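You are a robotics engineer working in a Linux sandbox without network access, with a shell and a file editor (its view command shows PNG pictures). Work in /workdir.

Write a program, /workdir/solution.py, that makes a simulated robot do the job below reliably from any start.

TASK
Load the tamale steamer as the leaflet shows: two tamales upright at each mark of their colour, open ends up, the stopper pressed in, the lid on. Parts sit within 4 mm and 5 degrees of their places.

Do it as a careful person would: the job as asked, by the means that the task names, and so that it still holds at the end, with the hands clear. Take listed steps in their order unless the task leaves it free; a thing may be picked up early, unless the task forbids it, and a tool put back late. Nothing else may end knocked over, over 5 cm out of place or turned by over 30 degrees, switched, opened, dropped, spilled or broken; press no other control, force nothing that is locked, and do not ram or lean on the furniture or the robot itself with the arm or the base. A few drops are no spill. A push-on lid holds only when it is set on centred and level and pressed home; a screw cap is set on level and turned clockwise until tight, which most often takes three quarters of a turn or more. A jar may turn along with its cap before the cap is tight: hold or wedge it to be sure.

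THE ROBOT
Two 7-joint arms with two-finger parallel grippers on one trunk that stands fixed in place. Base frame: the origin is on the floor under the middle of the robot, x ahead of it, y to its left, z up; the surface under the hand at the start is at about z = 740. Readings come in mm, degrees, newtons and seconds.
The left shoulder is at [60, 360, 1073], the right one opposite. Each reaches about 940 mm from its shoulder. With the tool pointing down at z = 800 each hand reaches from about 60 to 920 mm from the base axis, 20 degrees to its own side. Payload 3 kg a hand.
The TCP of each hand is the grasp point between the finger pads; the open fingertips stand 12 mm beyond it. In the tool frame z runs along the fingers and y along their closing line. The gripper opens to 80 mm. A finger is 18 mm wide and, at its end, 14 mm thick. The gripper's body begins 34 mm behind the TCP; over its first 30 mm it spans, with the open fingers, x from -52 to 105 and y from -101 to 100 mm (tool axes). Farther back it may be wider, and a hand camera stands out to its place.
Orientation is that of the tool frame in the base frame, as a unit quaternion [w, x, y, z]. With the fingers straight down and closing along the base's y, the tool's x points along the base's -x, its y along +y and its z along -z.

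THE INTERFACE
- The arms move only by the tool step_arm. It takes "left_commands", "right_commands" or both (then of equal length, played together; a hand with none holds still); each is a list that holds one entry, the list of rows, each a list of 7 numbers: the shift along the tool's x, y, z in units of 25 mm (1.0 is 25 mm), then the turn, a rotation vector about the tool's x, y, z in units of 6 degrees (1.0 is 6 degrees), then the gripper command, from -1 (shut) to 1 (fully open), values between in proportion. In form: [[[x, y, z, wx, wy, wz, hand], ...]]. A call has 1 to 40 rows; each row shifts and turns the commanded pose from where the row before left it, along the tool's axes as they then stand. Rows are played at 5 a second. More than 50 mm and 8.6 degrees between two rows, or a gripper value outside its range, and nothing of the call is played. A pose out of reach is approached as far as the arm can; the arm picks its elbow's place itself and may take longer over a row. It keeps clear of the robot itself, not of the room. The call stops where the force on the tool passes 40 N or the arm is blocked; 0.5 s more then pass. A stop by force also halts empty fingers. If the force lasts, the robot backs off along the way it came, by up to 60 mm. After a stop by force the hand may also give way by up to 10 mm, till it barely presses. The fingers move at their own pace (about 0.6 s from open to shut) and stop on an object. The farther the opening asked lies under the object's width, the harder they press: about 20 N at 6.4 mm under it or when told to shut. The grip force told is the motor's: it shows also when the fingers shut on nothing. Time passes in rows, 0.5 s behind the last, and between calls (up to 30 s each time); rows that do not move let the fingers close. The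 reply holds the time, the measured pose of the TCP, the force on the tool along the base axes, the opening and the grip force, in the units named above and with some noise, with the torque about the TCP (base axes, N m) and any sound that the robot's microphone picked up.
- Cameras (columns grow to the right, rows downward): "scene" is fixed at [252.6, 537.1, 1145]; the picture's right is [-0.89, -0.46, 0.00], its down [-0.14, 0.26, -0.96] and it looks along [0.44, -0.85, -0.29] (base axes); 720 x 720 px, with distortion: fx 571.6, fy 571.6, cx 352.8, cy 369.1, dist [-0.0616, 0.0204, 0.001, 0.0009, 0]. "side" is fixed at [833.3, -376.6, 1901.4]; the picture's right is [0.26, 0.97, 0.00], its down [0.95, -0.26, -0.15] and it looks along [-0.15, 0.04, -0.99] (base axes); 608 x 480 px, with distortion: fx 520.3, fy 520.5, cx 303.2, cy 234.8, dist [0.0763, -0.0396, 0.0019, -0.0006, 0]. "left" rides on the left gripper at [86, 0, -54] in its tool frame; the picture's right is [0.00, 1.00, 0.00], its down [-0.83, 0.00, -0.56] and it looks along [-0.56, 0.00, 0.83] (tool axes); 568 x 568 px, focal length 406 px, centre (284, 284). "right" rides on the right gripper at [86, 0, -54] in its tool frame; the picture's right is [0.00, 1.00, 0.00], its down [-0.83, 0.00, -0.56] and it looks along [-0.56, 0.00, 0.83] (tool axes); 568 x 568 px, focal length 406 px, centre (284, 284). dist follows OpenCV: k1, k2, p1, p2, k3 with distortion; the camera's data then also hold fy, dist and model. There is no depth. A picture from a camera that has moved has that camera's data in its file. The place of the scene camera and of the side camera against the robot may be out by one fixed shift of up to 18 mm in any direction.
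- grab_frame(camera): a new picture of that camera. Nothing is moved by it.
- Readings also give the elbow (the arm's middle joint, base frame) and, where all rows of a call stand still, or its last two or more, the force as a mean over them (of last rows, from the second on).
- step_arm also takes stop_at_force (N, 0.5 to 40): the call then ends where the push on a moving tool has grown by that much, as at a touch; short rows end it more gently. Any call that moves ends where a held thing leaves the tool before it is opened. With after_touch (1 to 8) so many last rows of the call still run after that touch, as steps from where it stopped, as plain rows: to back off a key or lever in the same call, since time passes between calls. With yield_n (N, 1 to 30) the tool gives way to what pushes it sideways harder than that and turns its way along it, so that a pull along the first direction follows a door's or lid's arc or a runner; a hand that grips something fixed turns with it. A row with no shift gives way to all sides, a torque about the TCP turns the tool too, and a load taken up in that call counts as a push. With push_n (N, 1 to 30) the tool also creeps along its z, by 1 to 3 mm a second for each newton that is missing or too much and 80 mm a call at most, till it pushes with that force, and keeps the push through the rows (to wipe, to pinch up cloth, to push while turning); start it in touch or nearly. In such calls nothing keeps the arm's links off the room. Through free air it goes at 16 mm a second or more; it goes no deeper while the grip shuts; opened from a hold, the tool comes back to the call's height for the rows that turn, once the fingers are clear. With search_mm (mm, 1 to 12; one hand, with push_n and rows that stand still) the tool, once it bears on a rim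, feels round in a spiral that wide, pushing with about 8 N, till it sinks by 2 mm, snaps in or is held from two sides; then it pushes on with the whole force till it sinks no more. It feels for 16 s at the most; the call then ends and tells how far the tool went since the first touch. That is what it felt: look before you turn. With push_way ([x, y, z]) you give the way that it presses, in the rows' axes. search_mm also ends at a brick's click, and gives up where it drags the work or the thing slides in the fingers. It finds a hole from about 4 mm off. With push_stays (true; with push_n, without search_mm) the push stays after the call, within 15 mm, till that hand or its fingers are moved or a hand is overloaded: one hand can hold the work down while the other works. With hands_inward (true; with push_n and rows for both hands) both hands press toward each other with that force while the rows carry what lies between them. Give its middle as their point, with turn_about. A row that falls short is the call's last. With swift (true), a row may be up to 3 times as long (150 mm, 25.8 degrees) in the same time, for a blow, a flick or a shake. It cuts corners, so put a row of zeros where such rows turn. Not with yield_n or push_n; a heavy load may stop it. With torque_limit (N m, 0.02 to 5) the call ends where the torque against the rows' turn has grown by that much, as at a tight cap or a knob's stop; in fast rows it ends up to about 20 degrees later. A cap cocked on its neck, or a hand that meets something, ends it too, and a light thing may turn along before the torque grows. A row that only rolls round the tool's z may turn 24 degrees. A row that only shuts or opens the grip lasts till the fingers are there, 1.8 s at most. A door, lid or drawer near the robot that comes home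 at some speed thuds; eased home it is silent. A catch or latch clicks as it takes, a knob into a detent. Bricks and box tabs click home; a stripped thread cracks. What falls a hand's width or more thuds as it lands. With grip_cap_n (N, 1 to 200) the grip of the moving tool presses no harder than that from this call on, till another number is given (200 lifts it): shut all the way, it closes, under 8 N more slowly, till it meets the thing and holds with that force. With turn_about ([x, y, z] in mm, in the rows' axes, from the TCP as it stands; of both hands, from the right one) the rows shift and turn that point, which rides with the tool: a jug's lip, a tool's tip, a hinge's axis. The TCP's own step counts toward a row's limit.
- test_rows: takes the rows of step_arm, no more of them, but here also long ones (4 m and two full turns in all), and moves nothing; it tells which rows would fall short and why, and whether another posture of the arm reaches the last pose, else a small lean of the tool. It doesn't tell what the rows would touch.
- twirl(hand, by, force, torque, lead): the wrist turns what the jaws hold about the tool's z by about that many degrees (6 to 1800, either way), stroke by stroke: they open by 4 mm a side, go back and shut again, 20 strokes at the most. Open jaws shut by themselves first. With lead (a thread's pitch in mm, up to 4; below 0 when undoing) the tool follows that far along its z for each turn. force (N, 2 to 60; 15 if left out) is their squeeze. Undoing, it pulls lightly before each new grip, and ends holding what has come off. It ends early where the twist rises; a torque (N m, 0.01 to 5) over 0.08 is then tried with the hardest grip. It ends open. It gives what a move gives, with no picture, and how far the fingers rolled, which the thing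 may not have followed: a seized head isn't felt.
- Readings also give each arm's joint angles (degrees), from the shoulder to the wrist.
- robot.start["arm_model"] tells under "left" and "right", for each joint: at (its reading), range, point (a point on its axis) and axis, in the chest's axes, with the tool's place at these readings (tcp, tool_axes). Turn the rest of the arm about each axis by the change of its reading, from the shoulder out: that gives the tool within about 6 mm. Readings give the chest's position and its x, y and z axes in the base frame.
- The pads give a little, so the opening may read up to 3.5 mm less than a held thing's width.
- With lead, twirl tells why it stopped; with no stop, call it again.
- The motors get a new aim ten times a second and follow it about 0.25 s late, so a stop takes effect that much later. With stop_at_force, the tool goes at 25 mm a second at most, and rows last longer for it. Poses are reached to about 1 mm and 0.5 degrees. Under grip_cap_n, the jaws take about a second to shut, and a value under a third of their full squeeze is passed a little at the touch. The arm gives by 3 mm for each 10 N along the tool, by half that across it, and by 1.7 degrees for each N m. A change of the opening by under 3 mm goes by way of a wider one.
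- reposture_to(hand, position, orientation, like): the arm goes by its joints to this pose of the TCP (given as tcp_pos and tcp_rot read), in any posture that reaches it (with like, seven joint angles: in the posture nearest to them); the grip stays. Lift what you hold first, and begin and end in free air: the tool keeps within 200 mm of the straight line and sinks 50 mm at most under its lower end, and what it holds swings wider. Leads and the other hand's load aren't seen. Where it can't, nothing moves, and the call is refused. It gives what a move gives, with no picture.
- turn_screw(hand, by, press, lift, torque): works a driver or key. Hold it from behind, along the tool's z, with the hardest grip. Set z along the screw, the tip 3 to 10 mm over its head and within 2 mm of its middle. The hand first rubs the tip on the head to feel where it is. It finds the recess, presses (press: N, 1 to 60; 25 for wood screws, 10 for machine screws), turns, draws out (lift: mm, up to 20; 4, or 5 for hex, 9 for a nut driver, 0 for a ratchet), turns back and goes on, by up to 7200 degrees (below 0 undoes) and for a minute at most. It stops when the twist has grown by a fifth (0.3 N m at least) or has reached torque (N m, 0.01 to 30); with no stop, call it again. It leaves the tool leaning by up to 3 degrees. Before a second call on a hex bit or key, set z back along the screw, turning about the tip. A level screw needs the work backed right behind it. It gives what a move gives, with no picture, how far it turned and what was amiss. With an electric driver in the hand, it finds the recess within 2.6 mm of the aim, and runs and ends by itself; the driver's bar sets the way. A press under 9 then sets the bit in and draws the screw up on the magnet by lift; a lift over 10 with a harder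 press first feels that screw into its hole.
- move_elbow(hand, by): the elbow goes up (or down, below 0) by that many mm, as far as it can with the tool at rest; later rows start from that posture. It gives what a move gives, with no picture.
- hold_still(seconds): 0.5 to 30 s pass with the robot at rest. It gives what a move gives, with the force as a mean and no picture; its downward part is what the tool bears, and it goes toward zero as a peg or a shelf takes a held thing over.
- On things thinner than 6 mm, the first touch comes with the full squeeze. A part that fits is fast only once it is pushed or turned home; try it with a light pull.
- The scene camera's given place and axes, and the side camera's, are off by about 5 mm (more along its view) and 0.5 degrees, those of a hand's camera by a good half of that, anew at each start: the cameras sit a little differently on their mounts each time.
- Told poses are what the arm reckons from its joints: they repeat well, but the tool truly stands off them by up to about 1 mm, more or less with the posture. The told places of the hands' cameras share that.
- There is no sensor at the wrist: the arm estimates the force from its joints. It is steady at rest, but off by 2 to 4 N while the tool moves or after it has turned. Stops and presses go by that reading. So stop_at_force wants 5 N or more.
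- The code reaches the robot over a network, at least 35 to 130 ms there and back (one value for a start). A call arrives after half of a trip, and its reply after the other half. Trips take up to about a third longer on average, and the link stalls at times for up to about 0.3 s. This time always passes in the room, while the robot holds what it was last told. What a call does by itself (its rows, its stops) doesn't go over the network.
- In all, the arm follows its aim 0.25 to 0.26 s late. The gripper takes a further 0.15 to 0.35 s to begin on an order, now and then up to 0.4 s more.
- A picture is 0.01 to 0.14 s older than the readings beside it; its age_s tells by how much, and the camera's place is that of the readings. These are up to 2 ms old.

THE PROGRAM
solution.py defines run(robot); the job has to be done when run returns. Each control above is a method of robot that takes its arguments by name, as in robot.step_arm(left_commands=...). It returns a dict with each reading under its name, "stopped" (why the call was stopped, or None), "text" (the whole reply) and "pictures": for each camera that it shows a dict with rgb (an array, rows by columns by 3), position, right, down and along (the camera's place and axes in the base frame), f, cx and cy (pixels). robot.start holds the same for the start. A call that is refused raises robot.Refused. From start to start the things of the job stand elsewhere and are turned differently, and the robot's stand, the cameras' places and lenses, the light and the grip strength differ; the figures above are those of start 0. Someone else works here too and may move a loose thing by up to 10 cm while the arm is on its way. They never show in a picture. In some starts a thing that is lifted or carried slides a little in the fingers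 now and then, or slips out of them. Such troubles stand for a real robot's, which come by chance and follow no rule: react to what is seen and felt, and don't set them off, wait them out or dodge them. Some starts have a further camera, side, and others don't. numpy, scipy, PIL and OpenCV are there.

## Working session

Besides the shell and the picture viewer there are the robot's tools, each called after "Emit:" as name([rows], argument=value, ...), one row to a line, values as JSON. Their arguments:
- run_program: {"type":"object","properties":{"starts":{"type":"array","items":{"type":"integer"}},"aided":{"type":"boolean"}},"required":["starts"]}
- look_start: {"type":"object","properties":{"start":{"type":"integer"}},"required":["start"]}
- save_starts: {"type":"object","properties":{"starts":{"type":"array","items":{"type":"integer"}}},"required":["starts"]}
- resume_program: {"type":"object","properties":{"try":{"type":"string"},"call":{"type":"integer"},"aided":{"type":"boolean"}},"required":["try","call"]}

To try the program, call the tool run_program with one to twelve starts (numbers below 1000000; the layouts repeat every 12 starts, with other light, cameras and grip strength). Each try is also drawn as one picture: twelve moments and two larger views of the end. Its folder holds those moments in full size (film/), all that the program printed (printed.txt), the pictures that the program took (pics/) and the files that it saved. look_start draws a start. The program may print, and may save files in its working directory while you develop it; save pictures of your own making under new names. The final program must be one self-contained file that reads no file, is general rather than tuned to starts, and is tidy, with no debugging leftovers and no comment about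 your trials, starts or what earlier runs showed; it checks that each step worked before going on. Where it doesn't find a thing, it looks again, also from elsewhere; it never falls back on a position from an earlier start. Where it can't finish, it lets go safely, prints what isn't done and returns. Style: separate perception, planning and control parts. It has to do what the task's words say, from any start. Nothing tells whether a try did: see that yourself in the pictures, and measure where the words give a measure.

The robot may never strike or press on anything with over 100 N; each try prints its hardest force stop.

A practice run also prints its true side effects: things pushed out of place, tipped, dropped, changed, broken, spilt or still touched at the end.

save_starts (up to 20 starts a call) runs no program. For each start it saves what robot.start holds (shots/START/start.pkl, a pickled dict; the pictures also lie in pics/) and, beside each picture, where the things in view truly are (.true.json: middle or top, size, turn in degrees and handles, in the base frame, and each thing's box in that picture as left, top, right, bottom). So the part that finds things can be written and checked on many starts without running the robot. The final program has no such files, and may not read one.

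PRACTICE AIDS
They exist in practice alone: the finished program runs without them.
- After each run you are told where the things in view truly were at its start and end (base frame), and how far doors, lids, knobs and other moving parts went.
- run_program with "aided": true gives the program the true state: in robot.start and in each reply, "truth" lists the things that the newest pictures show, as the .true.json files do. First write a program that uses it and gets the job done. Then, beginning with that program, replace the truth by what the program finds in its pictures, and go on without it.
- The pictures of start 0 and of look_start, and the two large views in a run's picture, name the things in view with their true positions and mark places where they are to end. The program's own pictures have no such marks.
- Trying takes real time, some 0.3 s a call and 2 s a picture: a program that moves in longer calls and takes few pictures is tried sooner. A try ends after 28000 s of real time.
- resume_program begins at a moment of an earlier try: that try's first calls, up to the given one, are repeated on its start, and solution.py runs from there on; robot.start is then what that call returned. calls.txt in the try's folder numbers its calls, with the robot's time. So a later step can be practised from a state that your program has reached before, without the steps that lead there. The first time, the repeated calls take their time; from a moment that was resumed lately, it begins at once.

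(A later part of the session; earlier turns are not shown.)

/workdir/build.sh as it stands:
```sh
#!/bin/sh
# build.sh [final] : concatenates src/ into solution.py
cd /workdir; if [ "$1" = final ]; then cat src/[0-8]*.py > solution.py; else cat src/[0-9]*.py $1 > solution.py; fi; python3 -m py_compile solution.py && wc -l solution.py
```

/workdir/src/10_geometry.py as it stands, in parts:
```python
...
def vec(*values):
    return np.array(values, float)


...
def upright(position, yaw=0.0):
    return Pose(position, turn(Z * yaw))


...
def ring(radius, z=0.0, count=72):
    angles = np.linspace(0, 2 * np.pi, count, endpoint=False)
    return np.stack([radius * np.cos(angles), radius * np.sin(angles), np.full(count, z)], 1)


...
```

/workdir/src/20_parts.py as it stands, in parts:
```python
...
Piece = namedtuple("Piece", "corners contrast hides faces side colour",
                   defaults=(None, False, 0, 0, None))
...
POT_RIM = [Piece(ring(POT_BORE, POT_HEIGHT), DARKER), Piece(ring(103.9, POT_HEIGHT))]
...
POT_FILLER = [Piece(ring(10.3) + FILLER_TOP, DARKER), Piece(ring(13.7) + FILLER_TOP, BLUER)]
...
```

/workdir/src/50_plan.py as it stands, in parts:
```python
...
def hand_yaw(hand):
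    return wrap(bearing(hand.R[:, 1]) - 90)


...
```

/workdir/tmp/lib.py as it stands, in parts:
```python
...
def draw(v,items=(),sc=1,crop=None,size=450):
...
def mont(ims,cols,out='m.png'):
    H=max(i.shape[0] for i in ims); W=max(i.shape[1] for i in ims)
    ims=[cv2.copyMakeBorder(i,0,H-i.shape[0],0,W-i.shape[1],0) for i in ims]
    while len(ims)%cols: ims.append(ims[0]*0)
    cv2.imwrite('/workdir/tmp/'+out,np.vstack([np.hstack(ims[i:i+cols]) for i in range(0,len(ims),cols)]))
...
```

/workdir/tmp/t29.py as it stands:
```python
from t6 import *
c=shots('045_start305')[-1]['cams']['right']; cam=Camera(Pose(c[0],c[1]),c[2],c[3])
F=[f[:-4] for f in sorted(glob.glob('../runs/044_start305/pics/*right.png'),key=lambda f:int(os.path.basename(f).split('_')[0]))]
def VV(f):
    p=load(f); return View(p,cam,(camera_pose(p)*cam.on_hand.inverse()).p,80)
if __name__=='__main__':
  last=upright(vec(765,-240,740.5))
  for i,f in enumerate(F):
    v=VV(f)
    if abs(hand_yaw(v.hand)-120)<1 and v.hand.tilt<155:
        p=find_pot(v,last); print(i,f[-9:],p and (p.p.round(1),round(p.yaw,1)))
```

View /workdir/tmp/m.png

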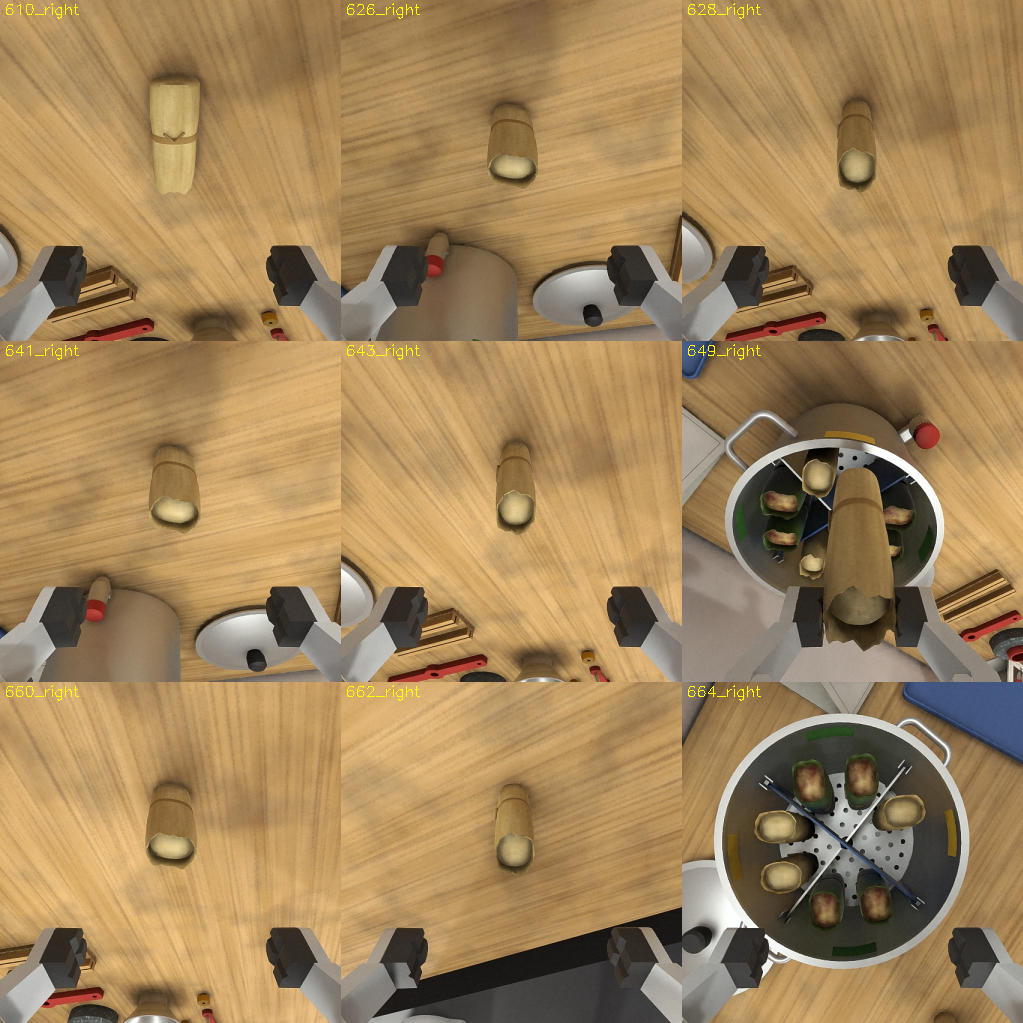

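```bash
cd /workdir/tmp; python3 - <<'EOF'
from t29 import *
ims=[]
A,B=upright(vec(765.7,-239.6,741)),upright(vec(772.1,-227.3,741),-8.7)
for f in F[80:87]+[F[88],F[90]]:
    v=VV(f); im=draw(v,[(POT_RIM+POT_FILLER+[Piece(ring(100,0))],A)],sc=.66); cv2.putText(im,f[-9:],(4,14),0,.5,(0,255,255),1); ims.append(im); h=v.hand; print(f[-9:],h.p.round(),round(hand_yaw(h)),round(180-h.tilt))
mont(ims,3)
EOF
sed -n '545,600p' ../runs/044_start305/calls.txt | awk '{printf "%s:%s%s ",$1,$2,substr($4,1,1)}'
```

```text
586_right [ 742. -198. 1006.] 120 30
589_right [ 618. -684.  903.] -79 0
591_right [ 609. -695.  905.] 1 0
606_right [491. -56. 901.] -20 0
608_right [516.  -6. 901.] -18 0
610_right [523. -20. 901.] 62 0
626_right [489. -56. 937.] -15 0
641_right [488. -57. 933.] -16 0
649_right [ 708. -264. 1024.] 45 0
545:1070.0s 546:1071.2s 547:1072.7s 548:1075.9s 549:1076.0g 550:1080.1s 551:1080.2g 552:1083.6s 553:1083.7g 554:1086.0s 555:1088.8s 556:1089.8s 557:1090.8s 558:1091.9s 559:1093.3s 560:1097.5s 561:1099.5s 562:1101.3s 563:1102.5s 564:1104.0s 565:1109.0s 566:1114.4r 567:1117.6s 568:1117.7g 569:1121.1s 570:1121.2g 571:1122.8s 572:1125.3s 573:1126.3s 574:1127.3s 575:1128.2s 576:1129.2s 577:1131.1s 578:1132.5s 579:1133.7s 580:1135.2s 581:1138.0s 582:1141.2s 583:1141.3g 584:1146.9s 585:1147.0g 586:1148.9s 587:1151.5s 588:1153.3s 589:1154.7s 590:1158.4s 591:1158.5g 592:1159.8s 593:1163.9s 594:1165.8s 595:1167.5s 596:1168.9s 597:1170.3s 598:1175.1s 599:1177.4r 600:1180.6s 
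```

View /workdir/tmp/m.png

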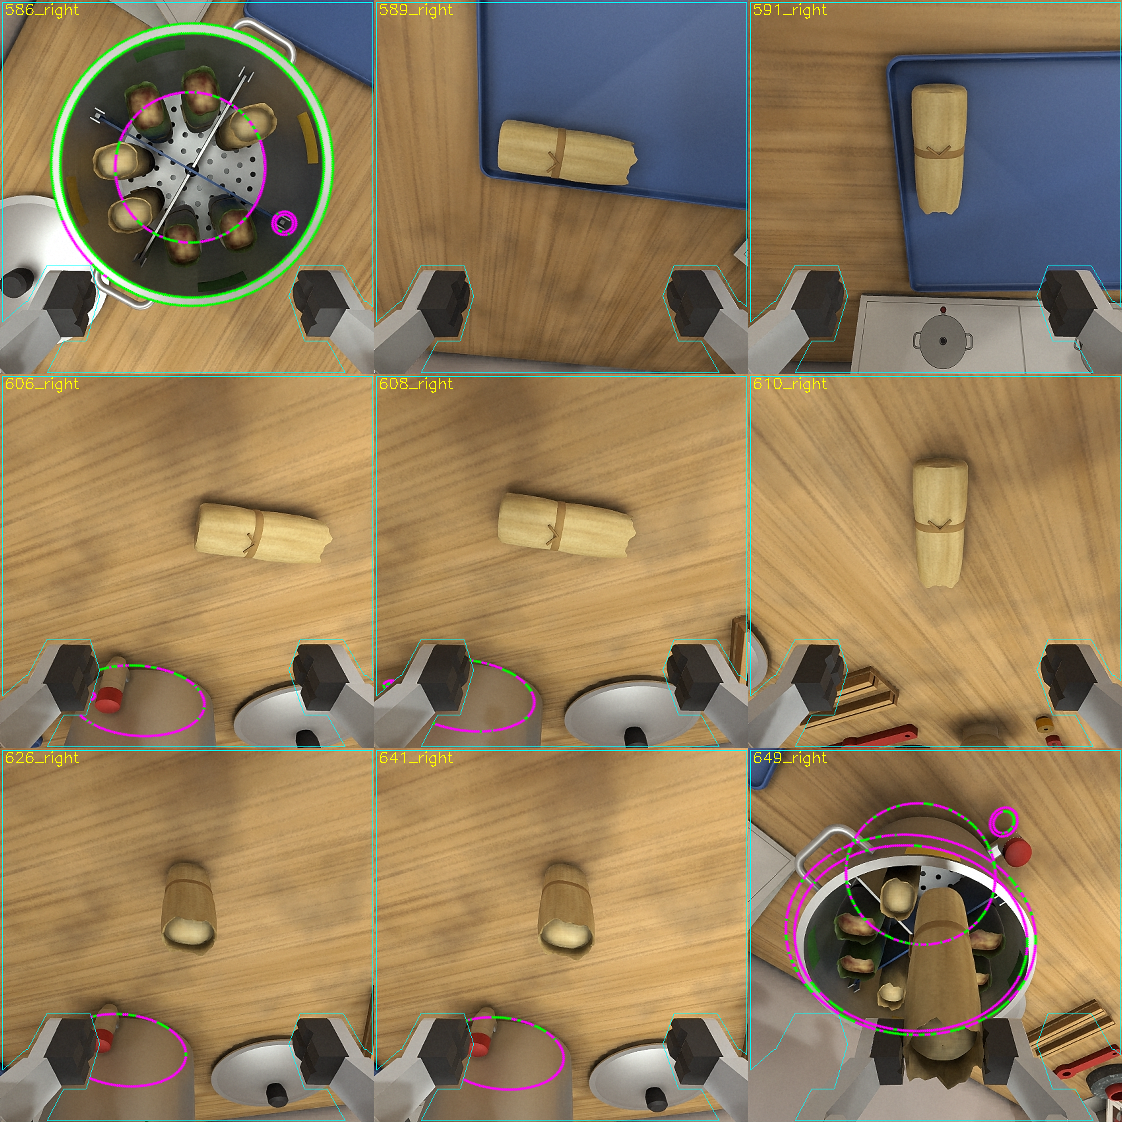

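```bash
cd /workdir; ./build.sh final; cmp solution.py tmp/good_044.py && echo same
```

```text
2097 solution.py
same
```

Emit:
run_program(starts=[5012,5113,5214,5315,5416,5517,5618,5719,5820,5921,6022,6123])

```text
start 5012: the program ran to its end; ended at 1199 s after 631 calls; force stops 0; side effects: none; picture: runs/046_start5012/film.png
truly, at the start (base frame, mm): steaming rack middle [655.0, -5.0, 769.0], turned -90.0 degrees; wide divider middle [678.0, 140.0, 788.0], turned 14.0 degrees; narrow divider middle [666.0, 186.0, 788.0], turned 14.0 degrees; banana leaf tamale middle [568.0, -472.0, 760.0], turned -76.0 degrees; banana leaf tamale middle [710.0, -517.0, 760.0], turned -80.0 degrees; corn husk tamale middle [582.0, -541.0, 760.0], turned -77.0 degrees; corn husk tamale middle [610.0, -678.0, 760.0], turned -79.0 degrees; banana leaf tamale middle [596.0, -607.0, 760.0], turned -76.0 degrees; banana leaf tamale middle [738.0, -652.0, 760.0], turned -80.0 degrees; corn husk tamale middle [696.0, -447.0, 760.0], turned -77.0 degrees; corn husk tamale middle [724.0, -584.0, 760.0], turned -79.0 degrees; steamer lid middle [870.0, -16.0, 766.0], turned -89.0 degrees; filler stopper middle [516.0, -189.0, 754.0], turned 64.0 degrees; mill crank middle [547.0, 493.0, 777.0], turned -87.0 degrees; crank nut middle [545.0, 380.0, 748.0], turned -90.0 degrees; bearing bush middle [610.0, 495.0, 751.0], turned -90.0 degrees
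truly, at the end (base frame, mm): steaming rack middle [765.0, -240.0, 773.0], turned -80.0 degrees; wide divider middle [765.0, -240.0, 816.0], turned -90.0 degrees; narrow divider middle [765.0, -239.0, 816.0], turned 180.0 degrees; banana leaf tamale middle [707.0, -215.0, 828.0], turned 135.0 degrees; banana leaf tamale middle [742.0, -181.0, 828.0], turned 135.0 degrees; corn husk tamale middle [824.0, -215.0, 828.0], turned 44.0 degrees; corn husk tamale middle [708.0, -264.0, 828.0], turned 43.0 degrees; banana leaf tamale middle [825.0, -265.0, 828.0], turned 136.0 degrees; banana leaf tamale middle [790.0, -298.0, 828.0], turned 135.0 degrees; corn husk tamale middle [790.0, -182.0, 828.0], turned 45.0 degrees; corn husk tamale middle [741.0, -298.0, 828.0], turned 45.0 degrees; steamer lid middle [765.0, -239.0, 918.0], turned -98.0 degrees; filler stopper middle [639.0, -239.0, 792.0], turned -16.0 degrees; crank nut middle [545.0, 380.0, 748.0], turned -90.0 degrees; mill crank middle [547.0, 493.0, 777.0], turned -87.0 degrees; corn hopper middle [650.0, 370.0, 767.0], turned -90.0 degrees
The steamer is loaded.

start 5113: the program ran to its end; ended at 1393 s after 722 calls; force stops 0; side effects: none; picture: runs/046_start5113/film.png
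truly, at the start (base frame, mm): steaming rack middle [504.0, -83.0, 769.0], turned 167.0 degrees; wide divider middle [804.0, 154.0, 788.0], turned 12.0 degrees; narrow divider middle [794.0, 201.0, 788.0], turned 12.0 degrees; banana leaf tamale middle [616.0, -446.0, 760.0], turned -104.0 degrees; banana leaf tamale middle [721.0, -552.0, 760.0], turned -108.0 degrees; corn husk tamale middle [597.0, -513.0, 760.0], turned -105.0 degrees; corn husk tamale middle [559.0, -648.0, 760.0], turned -107.0 degrees; banana leaf tamale middle [578.0, -579.0, 760.0], turned -104.0 degrees; banana leaf tamale middle [684.0, -684.0, 760.0], turned -108.0 degrees; corn husk tamale middle [741.0, -483.0, 760.0], turned -105.0 degrees; corn husk tamale middle [703.0, -617.0, 760.0], turned -107.0 degrees; steamer lid middle [872.0, -7.0, 766.0], turned -93.0 degrees; filler stopper middle [476.0, -312.0, 754.0], turned 87.0 degrees; tamale tray middle [649.0, -565.0, 746.0], turned -106.0 degrees; steamer pot middle [747.0, -240.0, 820.0], turned -90.0 degrees
truly, at the end (base frame, mm): steaming rack middle [765.0, -241.0, 773.0], turned -179.0 degrees; wide divider middle [766.0, -239.0, 816.0], turned -90.0 degrees; narrow divider middle [766.0, -239.0, 816.0], turned 180.0 degrees; banana leaf tamale middle [709.0, -215.0, 828.0], turned 136.0 degrees; banana leaf tamale middle [825.0, -264.0, 828.0], turned 135.0 degrees; corn husk tamale middle [792.0, -181.0, 828.0], turned 44.0 degrees; corn husk tamale middle [743.0, -297.0, 828.0], turned 45.0 degrees; banana leaf tamale middle [742.0, -181.0, 828.0], turned 135.0 degrees; banana leaf tamale middle [791.0, -297.0, 828.0], turned 135.0 degrees; corn husk tamale middle [823.0, -215.0, 828.0], turned 45.0 degrees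; corn husk tamale middle [709.0, -263.0, 828.0], turned 45.0 degrees; steamer lid middle [767.0, -240.0, 918.0], turned -111.0 degrees; filler stopper middle [641.0, -239.0, 792.0], turned 8.0 degrees; crank nut middle [545.0, 380.0, 748.0], turned -90.0 degrees; mill crank middle [547.0, 493.0, 777.0], turned -87.0 degrees; corn hopper middle [650.0, 370.0, 767.0], turned -90.0 degrees
Loading the banana leaf tamale: it slipped out of the right hand.
Loading the banana leaf tamale: it slipped out of the right hand.
Loading the banana leaf tamale: it slipped out of the right hand.
Loading the corn husk tamale: the fingers closed to 0 mm, not on the corn husk tamale.
The steamer is loaded.

start 5214: the program ran to its end; ended at 1169 s after 607 calls; force stops 0; side effects: none; picture: runs/046_start5214/film.png
truly, at the start (base frame, mm): steaming rack middle [441.0, -23.0, 769.0], turned 9.0 degrees; wide divider middle [777.0, 141.0, 788.0], turned -5.0 degrees; narrow divider middle [781.0, 189.0, 788.0], turned -5.0 degrees; banana leaf tamale middle [621.0, -455.0, 760.0], turned -115.0 degrees; banana leaf tamale middle [704.0, -578.0, 760.0], turned -119.0 degrees; corn husk tamale middle [590.0, -517.0, 760.0], turned -116.0 degrees; corn husk tamale middle [526.0, -642.0, 760.0], turned -118.0 degrees; banana leaf tamale middle [559.0, -578.0, 760.0], turned -115.0 degrees; banana leaf tamale middle [642.0, -701.0, 760.0], turned -119.0 degrees; corn husk tamale middle [737.0, -514.0, 760.0], turned -116.0 degrees; corn husk tamale middle [674.0, -639.0, 760.0], turned -118.0 degrees; steamer lid middle [833.0, 1.0, 766.0], turned -88.0 degrees; filler stopper middle [549.0, -209.0, 754.0], turned 165.0 degrees; tamale tray middle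 [631.0, -578.0, 746.0], turned -117.0 degrees
truly, at the end (base frame, mm): steaming rack middle [765.0, -239.0, 773.0], turned 18.0 degrees; wide divider middle [765.0, -239.0, 816.0], turned -90.0 degrees; narrow divider middle [766.0, -239.0, 816.0], turned -180.0 degrees; banana leaf tamale middle [708.0, -215.0, 828.0], turned 136.0 degrees; banana leaf tamale middle [825.0, -264.0, 828.0], turned 137.0 degrees; corn husk tamale middle [791.0, -181.0, 828.0], turned 45.0 degrees; corn husk tamale middle [741.0, -298.0, 828.0], turned 45.0 degrees; banana leaf tamale middle [743.0, -182.0, 828.0], turned 135.0 degrees; banana leaf tamale middle [790.0, -297.0, 828.0], turned 135.0 degrees; corn husk tamale middle [824.0, -215.0, 828.0], turned 45.0 degrees; corn husk tamale middle [708.0, -264.0, 828.0], turned 46.0 degrees; steamer lid middle [766.0, -239.0, 918.0], turned -113.0 degrees; filler stopper middle [640.0, -240.0, 792.0], turned 85.0 degrees; crank nut middle [545.0, 380.0, 748.0], turned -90.0 degrees; mill crank middle [547.0, 493.0, 777.0], turned -87.0 degrees; corn hopper middle [650.0, 370.0, 767.0], turned -90.0 degrees
The steamer is loaded.

start 5315: the program ran to its end; ended at 1312 s after 671 calls; force stops 0; side effects: none; picture: runs/046_start5315/film.png
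truly, at the start (base frame, mm): steaming rack middle [655.0, -5.0, 769.0], turned -90.0 degrees; wide divider middle [742.0, 133.0, 788.0], turned 8.0 degrees; narrow divider middle [735.0, 180.0, 788.0], turned 8.0 degrees; banana leaf tamale middle [622.0, -456.0, 760.0], turned -94.0 degrees; banana leaf tamale middle [744.0, -541.0, 760.0], turned -98.0 degrees; corn husk tamale middle [615.0, -525.0, 760.0], turned -95.0 degrees; corn husk tamale middle [601.0, -664.0, 760.0], turned -97.0 degrees; banana leaf tamale middle [609.0, -593.0, 760.0], turned -94.0 degrees; banana leaf tamale middle [731.0, -678.0, 760.0], turned -98.0 degrees; corn husk tamale middle [752.0, -469.0, 760.0], turned -95.0 degrees; corn husk tamale middle [738.0, -609.0, 760.0], turned -97.0 degrees; steamer lid middle [875.0, -20.0, 766.0], turned -90.0 degrees; filler stopper middle [457.0, -172.0, 754.0], turned 35.0 degrees; divider holder middle [738.0, 157.0, 751.0], turned 8.0 degrees; steamer pot middle [747.0, -240.0, 820.0], turned -90.0 degrees
truly, at the end (base frame, mm): steaming rack middle [763.0, -239.0, 773.0], turned -79.0 degrees; wide divider middle [765.0, -239.0, 816.0], turned -90.0 degrees; narrow divider middle [766.0, -240.0, 816.0], turned 180.0 degrees; banana leaf tamale middle [707.0, -216.0, 828.0], turned 135.0 degrees; banana leaf tamale middle [741.0, -182.0, 828.0], turned 135.0 degrees; corn husk tamale middle [790.0, -181.0, 828.0], turned 46.0 degrees; corn husk tamale middle [708.0, -263.0, 828.0], turned 45.0 degrees; banana leaf tamale middle [823.0, -264.0, 828.0], turned 136.0 degrees; banana leaf tamale middle [790.0, -297.0, 828.0], turned 136.0 degrees; corn husk tamale middle [823.0, -215.0, 828.0], turned 46.0 degrees; corn husk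 tamale middle [740.0, -298.0, 828.0], turned 46.0 degrees; steamer lid middle [766.0, -240.0, 918.0], turned -95.0 degrees; filler stopper middle [639.0, -240.0, 792.0], turned -44.0 degrees; crank nut middle [545.0, 380.0, 748.0], turned -90.0 degrees; mill crank middle [547.0, 493.0, 777.0], turned -87.0 degrees; corn hopper middle [650.0, 370.0, 767.0], turned -90.0 degrees
Loading the banana leaf tamale: it slipped out of the right hand.
Loading the banana leaf tamale: it slipped out of the right hand.
Loading the corn husk tamale: it slipped out of the right hand.
Loading the corn husk tamale: it slipped out of the right hand.
The steamer is loaded.

start 5416: the program ran to its end; ended at 1198 s after 634 calls; force stops 0; side effects: none; picture: runs/046_start5416/film.png
truly, at the start (base frame, mm): steaming rack middle [655.0, -5.0, 769.0], turned -90.0 degrees; wide divider middle [708.0, 138.0, 788.0], turned 16.0 degrees; narrow divider middle [695.0, 185.0, 788.0], turned 16.0 degrees; banana leaf tamale middle [595.0, -448.0, 760.0], turned -103.0 degrees; banana leaf tamale middle [702.0, -552.0, 760.0], turned -107.0 degrees; corn husk tamale middle [577.0, -516.0, 760.0], turned -104.0 degrees; corn husk tamale middle [542.0, -651.0, 760.0], turned -106.0 degrees; banana leaf tamale middle [560.0, -582.0, 760.0], turned -103.0 degrees; banana leaf tamale middle [667.0, -685.0, 760.0], turned -107.0 degrees; corn husk tamale middle [721.0, -482.0, 760.0], turned -104.0 degrees; corn husk tamale middle [685.0, -618.0, 760.0], turned -106.0 degrees; steamer lid middle [891.0, -18.0, 766.0], turned -89.0 degrees; filler stopper middle [584.0, -160.0, 754.0], turned 157.0 degrees; tamale tray middle [630.0, -566.0, 746.0], turned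 -105.0 degrees; cone strainer middle [160.0, -645.0, 765.0], turned -180.0 degrees
truly, at the end (base frame, mm): steaming rack middle [765.0, -241.0, 773.0], turned -80.0 degrees; wide divider middle [765.0, -240.0, 816.0], turned -90.0 degrees; narrow divider middle [765.0, -241.0, 816.0], turned 180.0 degrees; banana leaf tamale middle [707.0, -216.0, 828.0], turned 136.0 degrees; banana leaf tamale middle [824.0, -266.0, 828.0], turned 137.0 degrees; corn husk tamale middle [791.0, -184.0, 828.0], turned 44.0 degrees; corn husk tamale middle [708.0, -266.0, 828.0], turned 44.0 degrees; banana leaf tamale middle [741.0, -184.0, 828.0], turned 135.0 degrees; banana leaf tamale middle [789.0, -299.0, 828.0], turned 135.0 degrees; corn husk tamale middle [824.0, -217.0, 828.0], turned 44.0 degrees; corn husk tamale middle [740.0, -299.0, 828.0], turned 45.0 degrees; steamer lid middle [765.0, -241.0, 918.0], turned -92.0 degrees; filler stopper middle [639.0, -241.0, 792.0], turned 158.0 degrees; corn hopper middle [650.0, 370.0, 767.0], turned -90.0 degrees; tamale tray middle [630.0, -566.0, 746.0], turned -105.0 degrees
The steamer is loaded.

start 5517: the program ran to its end; ended at 1384 s after 706 calls; force stops 0; side effects: none; picture: runs/046_start5517/film.png
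truly, at the start (base frame, mm): steaming rack middle [396.0, -89.0, 769.0], turned -1.0 degrees; wide divider middle [818.0, 133.0, 788.0], turned 9.0 degrees; narrow divider middle [811.0, 181.0, 788.0], turned 9.0 degrees; banana leaf tamale middle [613.0, -451.0, 760.0], turned -102.0 degrees; banana leaf tamale middle [721.0, -553.0, 760.0], turned -106.0 degrees; corn husk tamale middle [596.0, -519.0, 760.0], turned -103.0 degrees; corn husk tamale middle [562.0, -654.0, 760.0], turned -105.0 degrees; banana leaf tamale middle [579.0, -585.0, 760.0], turned -102.0 degrees; banana leaf tamale middle [688.0, -686.0, 760.0], turned -106.0 degrees; corn husk tamale middle [739.0, -483.0, 760.0], turned -103.0 degrees; corn husk tamale middle [705.0, -619.0, 760.0], turned -105.0 degrees; steamer lid middle [875.0, -20.0, 766.0], turned -90.0 degrees; filler stopper middle [589.0, -361.0, 754.0], turned 59.0 degrees; steamer pot middle [747.0, -240.0, 820.0], turned -90.0 degrees; tamale tray middle [649.0, -568.0, 746.0], turned -104.0 degrees; cone strainer middle [160.0, -645.0, 765.0], turned -180.0 degrees
truly, at the end (base frame, mm): steaming rack middle [765.0, -238.0, 773.0], turned 19.0 degrees; wide divider middle [765.0, -239.0, 816.0], turned -90.0 degrees; narrow divider middle [765.0, -239.0, 816.0], turned 180.0 degrees; banana leaf tamale middle [708.0, -214.0, 828.0], turned 135.0 degrees; banana leaf tamale middle [823.0, -264.0, 828.0], turned 135.0 degrees; corn husk tamale middle [791.0, -182.0, 828.0], turned 44.0 degrees; corn husk tamale middle [707.0, -265.0, 828.0], turned 45.0 degrees; banana leaf tamale middle [741.0, -182.0, 828.0], turned 135.0 degrees; banana leaf tamale middle [788.0, -298.0, 828.0], turned 135.0 degrees; corn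 husk tamale middle [824.0, -215.0, 828.0], turned 43.0 degrees; corn husk tamale middle [741.0, -297.0, 828.0], turned 44.0 degrees; steamer lid middle [766.0, -240.0, 918.0], turned -100.0 degrees; filler stopper middle [639.0, -239.0, 792.0], turned 115.0 degrees; crank nut middle [545.0, 380.0, 748.0], turned -90.0 degrees; mill crank middle [547.0, 493.0, 777.0], turned -87.0 degrees; corn hopper middle [650.0, 370.0, 767.0], turned -90.0 degrees
Loading the narrow divider: it slipped out of the left hand.
Loading the banana leaf tamale: it slipped out of the right hand.
Loading the banana leaf tamale: it slipped out of the right hand.
Loading the corn husk tamale: it slipped out of the right hand.
Loading the corn husk tamale: it slipped out of the right hand.
Loading the corn husk tamale: it slipped out of the right hand.
The steamer is loaded.

start 5618: the program ran to its end; ended at 1388 s after 713 calls; force stops 0; side effects: none; picture: runs/046_start5618/film.png
truly, at the start (base frame, mm): steaming rack middle [459.0, -214.0, 769.0], turned 179.0 degrees; wide divider middle [617.0, 116.0, 788.0], turned -36.0 degrees; narrow divider middle [645.0, 155.0, 788.0], turned -36.0 degrees; banana leaf tamale middle [539.0, -436.0, 760.0], turned -92.0 degrees; banana leaf tamale middle [663.0, -518.0, 760.0], turned -96.0 degrees; corn husk tamale middle [534.0, -506.0, 760.0], turned -93.0 degrees; corn husk tamale middle [524.0, -645.0, 760.0], turned -95.0 degrees; banana leaf tamale middle [529.0, -574.0, 760.0], turned -92.0 degrees; banana leaf tamale middle [653.0, -656.0, 760.0], turned -96.0 degrees; corn husk tamale middle [669.0, -446.0, 760.0], turned -93.0 degrees; corn husk tamale middle [659.0, -586.0, 760.0], turned -95.0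 degrees; steamer lid middle [852.0, -1.0, 766.0], turned -89.0 degrees; filler stopper middle [551.0, -51.0, 754.0], turned 46.0 degrees; divider holder middle [631.0, 136.0, 751.0], turned -36.0 degrees; tamale tray middle [595.0, -546.0, 746.0], turned -94.0 degrees
truly, at the end (base frame, mm): steaming rack middle [765.0, -238.0, 773.0], turned -171.0 degrees; wide divider middle [764.0, -236.0, 816.0], turned -90.0 degrees; narrow divider middle [765.0, -236.0, 816.0], turned 180.0 degrees; banana leaf tamale middle [708.0, -213.0, 828.0], turned 136.0 degrees; banana leaf tamale middle [741.0, -178.0, 828.0], turned 135.0 degrees; corn husk tamale middle [823.0, -212.0, 828.0], turned 46.0 degrees; corn husk tamale middle [707.0, -262.0, 828.0], turned 45.0 degrees; banana leaf tamale middle [824.0, -262.0, 828.0], turned 136.0 degrees; banana leaf tamale middle [790.0, -296.0, 828.0], turned 135.0 degrees; corn husk tamale middle [790.0, -179.0, 828.0], turned 44.0 degrees; corn husk tamale middle [741.0, -295.0, 828.0], turned -136.0 degrees; steamer lid middle [765.0, -238.0, 918.0], turned -114.0 degrees; filler stopper middle [639.0, -237.0, 792.0], turned 26.0 degrees; crank nut middle [545.0, 380.0, 748.0], turned -90.0 degrees; mill crank middle [547.0, 493.0, 777.0], turned -87.0 degrees; corn hopper middle [650.0, 370.0, 767.0], turned -90.0 degrees
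Loading the banana leaf tamale: it slipped out of the right hand.
Loading the corn husk tamale: the fingers closed to 0 mm, not on the corn husk tamale.
Loading the corn husk tamale: it slipped out of the right hand.
Loading the corn husk tamale: it slipped out of the right hand.
The steamer is loaded.

start 5719: the program ran to its end; ended at 1298 s after 662 calls; force stops 0; side effects: none; picture: runs/046_start5719/film.png
truly, at the start (base frame, mm): steaming rack middle [655.0, -5.0, 769.0], turned -90.0 degrees; wide divider middle [660.0, 131.0, 788.0], turned 12.0 degrees; narrow divider middle [650.0, 178.0, 788.0], turned 12.0 degrees; banana leaf tamale middle [574.0, -448.0, 760.0], turned -82.0 degrees; banana leaf tamale middle [710.0, -507.0, 760.0], turned -86.0 degrees; corn husk tamale middle [581.0, -517.0, 760.0], turned -83.0 degrees; corn husk tamale middle [594.0, -657.0, 760.0], turned -85.0 degrees; banana leaf tamale middle [587.0, -585.0, 760.0], turned -82.0 degrees; banana leaf tamale middle [724.0, -645.0, 760.0], turned -86.0 degrees; corn husk tamale middle [703.0, -436.0, 760.0], turned -83.0 degrees; corn husk tamale middle [717.0, -575.0, 760.0], turned -85.0 degrees; steamer lid middle [878.0, 7.0, 766.0], turned -88.0 degrees; filler stopper middle [525.0, -73.0, 754.0], turned -61.0 degrees; cone strainer middle [160.0, -645.0, 765.0], turned -180.0 degrees; tamale tray middle [648.0, -546.0, 746.0], turned -84.0 degrees; divider holder middle [655.0, 154.0, 751.0], turned 12.0 degrees
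truly, at the end (base frame, mm): steaming rack middle [766.0, -240.0, 773.0], turned -79.0 degrees; wide divider middle [765.0, -239.0, 816.0], turned -90.0 degrees; narrow divider middle [764.0, -239.0, 816.0], turned 180.0 degrees; banana leaf tamale middle [707.0, -215.0, 828.0], turned 136.0 degrees; banana leaf tamale middle [741.0, -181.0, 828.0], turned 135.0 degrees; corn husk tamale middle [824.0, -215.0, 828.0], turned 44.0 degrees; corn husk tamale middle [708.0, -263.0, 828.0], turned 45.0 degrees; banana leaf tamale middle [823.0, -264.0, 828.0], turned 137.0 degrees; banana leaf tamale middle [790.0, -298.0, 828.0], turned 135.0 degrees; corn husk tamale middle [790.0, -181.0, 828.0], turned 46.0 degrees; corn husk tamale middle [741.0, -297.0, 828.0], turned 45.0 degrees; steamer lid middle [765.0, -240.0, 918.0], turned -113.0 degrees; filler stopper middle [639.0, -239.0, 792.0], turned -161.0 degrees; corn hopper middle [650.0, 370.0, 767.0], turned -90.0 degrees; tamale tray middle [648.0, -546.0, 746.0], turned -84.0 degrees
Loading the corn husk tamale: the fingers closed to 0 mm, not on the corn husk tamale.
The steamer is loaded.

start 5820: the program ran to its end; ended at 1405 s after 713 calls; force stops 0; side effects: none; picture: runs/046_start5820/film.png
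truly, at the start (base frame, mm): steaming rack middle [652.0, -23.0, 769.0], turned -86.0 degrees; wide divider middle [744.0, 98.0, 788.0], turned 2.0 degrees; narrow divider middle [742.0, 146.0, 788.0], turned 2.0 degrees; banana leaf tamale middle [611.0, -501.0, 760.0], turned -107.0 degrees; banana leaf tamale middle [711.0, -613.0, 760.0], turned -111.0 degrees; corn husk tamale middle [589.0, -568.0, 760.0], turned -108.0 degrees; corn husk tamale middle [543.0, -700.0, 760.0], turned -110.0 degrees; banana leaf tamale middle [566.0, -632.0, 760.0], turned -107.0 degrees; banana leaf tamale middle [666.0, -743.0, 760.0], turned -111.0 degrees; corn husk tamale middle [734.0, -545.0, 760.0], turned -108.0 degrees; corn husk tamale middle [688.0, -677.0, 760.0], turned -110.0 degrees; steamer lid middle [897.0, -59.0, 766.0], turned -92.0 degrees; filler stopper middle [481.0, -144.0, 754.0], turned 4.0 degrees
truly, at the end (base frame, mm): steaming rack middle [765.0, -291.0, 773.0], turned -76.0 degrees; wide divider middle [767.0, -289.0, 816.0], turned -90.0 degrees; narrow divider middle [767.0, -289.0, 816.0], turned -180.0 degrees; banana leaf tamale middle [708.0, -266.0, 828.0], turned 135.0 degrees; banana leaf tamale middle [824.0, -315.0, 828.0], turned 135.0 degrees; corn husk tamale middle [790.0, -232.0, 828.0], turned 44.0 degrees; corn husk tamale middle [742.0, -347.0, 828.0], turned 43.0 degrees; banana leaf tamale middle [742.0, -231.0, 828.0], turned 135.0 degrees; banana leaf tamale middle [791.0, -348.0, 828.0], turned 135.0 degrees; corn husk tamale middle [823.0, -265.0, 828.0], turned 45.0 degrees; corn husk tamale middle [709.0, -314.0, 828.0], turned 45.0 degrees; steamer lid middle [766.0, -290.0, 918.0], turned -64.0 degrees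; filler stopper middle [640.0, -290.0, 792.0], turned -87.0 degrees; crank nut middle [545.0, 330.0, 748.0], turned -90.0 degrees; corn hopper middle [650.0, 320.0, 767.0], turned -90.0 degrees
Loading the stopper: it slipped out of the right hand.
Loading the stopper: the fingers closed to 0 mm, not on the stopper.
Loading the banana leaf tamale: it slipped out of the right hand.
Loading the banana leaf tamale: it slipped out of the right hand.
Loading the banana leaf tamale: it slipped out of the right hand.
Loading the lid: it slipped out of the right hand.
The steamer is loaded.

start 5921: the program ran to its end; ended at 1302 s after 673 calls; force stops 0; side effects: none; picture: runs/046_start5921/film.png
truly, at the start (base frame, mm): steaming rack middle [538.0, 71.0, 769.0], turned 43.0 degrees; wide divider middle [785.0, 145.0, 788.0], turned -1.0 degrees; narrow divider middle [786.0, 193.0, 788.0], turned -1.0 degrees; banana leaf tamale middle [611.0, -485.0, 760.0], turned -85.0 degrees; banana leaf tamale middle [745.0, -552.0, 760.0], turned -89.0 degrees; corn husk tamale middle [615.0, -555.0, 760.0], turned -86.0 degrees; corn husk tamale middle [621.0, -694.0, 760.0], turned -88.0 degrees; banana leaf tamale middle [618.0, -623.0, 760.0], turned -85.0 degrees; banana leaf tamale middle [751.0, -689.0, 760.0], turned -89.0 degrees; corn husk tamale middle [741.0, -480.0, 760.0], turned -86.0 degrees; corn husk tamale middle [748.0, -620.0, 760.0], turned -88.0 degrees; steamer lid middle [881.0, -14.0, 766.0], turned -92.0 degrees; filler stopper middle [545.0, -223.0, 754.0], turned 56.0 degrees; steamer pot middle [747.0, -240.0, 820.0], turned -90.0 degrees; tamale tray middle [680.0, -587.0, 746.0], turned -87.0 degrees; cone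 strainer middle [160.0, -645.0, 765.0], turned -180.0 degrees
truly, at the end (base frame, mm): steaming rack middle [766.0, -240.0, 773.0], turned 53.0 degrees; wide divider middle [766.0, -239.0, 816.0], turned -90.0 degrees; narrow divider middle [766.0, -238.0, 816.0], turned 180.0 degrees; banana leaf tamale middle [708.0, -214.0, 828.0], turned 136.0 degrees; banana leaf tamale middle [742.0, -182.0, 828.0], turned 135.0 degrees; corn husk tamale middle [825.0, -215.0, 828.0], turned 45.0 degrees; corn husk tamale middle [709.0, -264.0, 828.0], turned 45.0 degrees; banana leaf tamale middle [825.0, -264.0, 828.0], turned 136.0 degrees; banana leaf tamale middle [791.0, -297.0, 828.0], turned 135.0 degrees; corn husk tamale middle [792.0, -181.0, 828.0], turned 44.0 degrees; corn husk tamale middle [742.0, -297.0, 828.0], turned 44.0 degrees; steamer lid middle [767.0, -239.0, 918.0], turned -118.0 degrees; filler stopper middle [641.0, -239.0, 792.0], turned -17.0 degrees; crank nut middle [545.0, 380.0, 748.0], turned -90.0 degrees; mill crank middle [547.0, 493.0, 777.0], turned -87.0 degrees; corn hopper middle [650.0, 370.0, 767.0], turned -90.0 degrees
Loading the banana leaf tamale: it slipped out of the right hand.
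Loading the banana leaf tamale: it slipped out of the right hand.
The steamer is loaded.

start 6022: the program ran to its end; ended at 1166 s after 627 calls; force stops 0; side effects: none; picture: runs/046_start6022/film.png
truly, at the start (base frame, mm): steaming rack middle [434.0, -112.0, 769.0], turned -22.0 degrees; wide divider middle [789.0, 161.0, 788.0], turned 25.0 degrees; narrow divider middle [769.0, 205.0, 788.0], turned 25.0 degrees; banana leaf tamale middle [610.0, -431.0, 760.0], turned -87.0 degrees; banana leaf tamale middle [741.0, -502.0, 760.0], turned -91.0 degrees; corn husk tamale middle [611.0, -501.0, 760.0], turned -88.0 degrees; corn husk tamale middle [613.0, -641.0, 760.0], turned -90.0 degrees; banana leaf tamale middle [612.0, -569.0, 760.0], turned -87.0 degrees; banana leaf tamale middle [743.0, -640.0, 760.0], turned -91.0 degrees; corn husk tamale middle [740.0, -430.0, 760.0], turned -88.0 degrees; corn husk tamale middle [742.0, -570.0, 760.0], turned -90.0 degrees; steamer lid middle [861.0, -11.0, 766.0], turned -86.0 degrees; filler stopper middle [586.0, -175.0, 754.0], turned 82.0 degrees; tamale tray middle [676.0, -536.0, 746.0], turned -89.0 degrees; steamer pot middle [747.0, -240.0, 820.0], turned -90.0 degrees; cone strainer middle [160.0, -645.0, 765.0], turned -180.0 degrees
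truly, at the end (base frame, mm): steaming rack middle [762.0, -238.0, 773.0], turned -12.0 degrees; wide divider middle [766.0, -239.0, 816.0], turned -90.0 degrees; narrow divider middle [765.0, -240.0, 816.0], turned 180.0 degrees; banana leaf tamale middle [708.0, -213.0, 828.0], turned 135.0 degrees; banana leaf tamale middle [742.0, -182.0, 828.0], turned 134.0 degrees; corn husk tamale middle [824.0, -216.0, 828.0], turned 45.0 degrees; corn husk tamale middle [709.0, -264.0, 828.0], turned 45.0 degrees; banana leaf tamale middle [824.0, -264.0, 828.0], turned 135.0 degrees; banana leaf tamale middle [790.0, -298.0, 828.0], turned 135.0 degrees; corn husk tamale middle [791.0, -182.0, 828.0], turned 44.0 degrees; corn husk tamale middle [741.0, -298.0, 828.0], turned 45.0 degrees; steamer lid middle [767.0, -240.0, 918.0], turned -93.0 degrees; filler stopper middle [640.0, -239.0, 792.0], turned 42.0 degrees; crank nut middle [545.0, 380.0, 748.0], turned -90.0 degrees; mill crank middle [547.0, 493.0, 777.0], turned -87.0 degrees; corn hopper middle [650.0, 370.0, 767.0], turned -90.0 degrees
The steamer is loaded.

start 6123: the program ran to its end; ended at 1259 s after 632 calls; force stops 0; side effects: none; picture: runs/046_start6123/film.png
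truly, at the start (base frame, mm): steaming rack middle [656.0, 22.0, 769.0], turned -88.0 degrees; wide divider middle [696.0, 153.0, 788.0], turned -3.0 degrees; narrow divider middle [699.0, 201.0, 788.0], turned -3.0 degrees; banana leaf tamale middle [609.0, -452.0, 760.0], turned -100.0 degrees; banana leaf tamale middle [721.0, -551.0, 760.0], turned -104.0 degrees; corn husk tamale middle [595.0, -521.0, 760.0], turned -101.0 degrees; corn husk tamale middle [566.0, -657.0, 760.0], turned -103.0 degrees; banana leaf tamale middle [581.0, -587.0, 760.0], turned -100.0 degrees; banana leaf tamale middle [693.0, -686.0, 760.0], turned -104.0 degrees; corn husk tamale middle [736.0, -480.0, 760.0], turned -101.0 degrees; corn husk tamale middle [707.0, -617.0, 760.0], turned -103.0 degrees; steamer lid middle [872.0, -5.0, 766.0], turned -95.0 degrees; filler stopper middle [515.0, -203.0, 754.0], turned -104.0 degrees; cone strainer middle [160.0, -645.0, 765.0], turned -180.0 degrees; mill crank middle [547.0, 493.0, 777.0], turned -87.0 degrees; tamale tray middle [650.0, -569.0, 746.0], turned -102.0 degrees
truly, at the end (base frame, mm): steaming rack middle [765.0, -241.0, 773.0], turned -78.0 degrees; wide divider middle [766.0, -241.0, 816.0], turned -90.0 degrees; narrow divider middle [766.0, -241.0, 816.0], turned 180.0 degrees; banana leaf tamale middle [707.0, -216.0, 828.0], turned 135.0 degrees; banana leaf tamale middle [823.0, -267.0, 828.0], turned 135.0 degrees; corn husk tamale middle [790.0, -184.0, 828.0], turned 45.0 degrees; corn husk tamale middle [707.0, -265.0, 828.0], turned 45.0 degrees; banana leaf tamale middle [741.0, -183.0, 828.0], turned 134.0 degrees; banana leaf tamale middle [790.0, -300.0, 828.0], turned 135.0 degrees; corn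 husk tamale middle [824.0, -216.0, 828.0], turned 44.0 degrees; corn husk tamale middle [741.0, -299.0, 828.0], turned 45.0 degrees; steamer lid middle [766.0, -241.0, 918.0], turned -119.0 degrees; filler stopper middle [639.0, -241.0, 792.0], turned 176.0 degrees; crank nut middle [545.0, 380.0, 748.0], turned -90.0 degrees; mill crank middle [547.0, 493.0, 777.0], turned -87.0 degrees; corn hopper middle [650.0, 370.0, 767.0], turned -90.0 degrees
The steamer is loaded.
```

```bash
cd /workdir && ls && cmp solution.py tmp/good_044.py && echo same && ls -d */046* 2>/dev/null; ls runs 2>/dev/null | tail; cat tmp/p.sh
```

```text
__pycache__
build.sh
pics
runs
shots
solution.py
src
start0
tmp
same
runs/046_start5012
runs/046_start5113
runs/046_start5214
runs/046_start5315
runs/046_start5416
runs/046_start5517
runs/046_start5618
runs/046_start5719
runs/046_start5820
runs/046_start5921
runs/046_start6022
runs/046_start6123
046_start5214
046_start5315
046_start5416
046_start5517
046_start5618
046_start5719
046_start5820
046_start5921
046_start6022
046_start6123
#!/bin/sh
# p.sh RUN [grep pattern] [width] [max lines]
for d in /workdir/runs/$1*; do echo "== $d"; grep -v '^$' $d/printed.txt | grep -v "\['hardest press" | grep -E "${2:-.}" | cut -c1-${3:-200} | head -${4:-70}; done
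```

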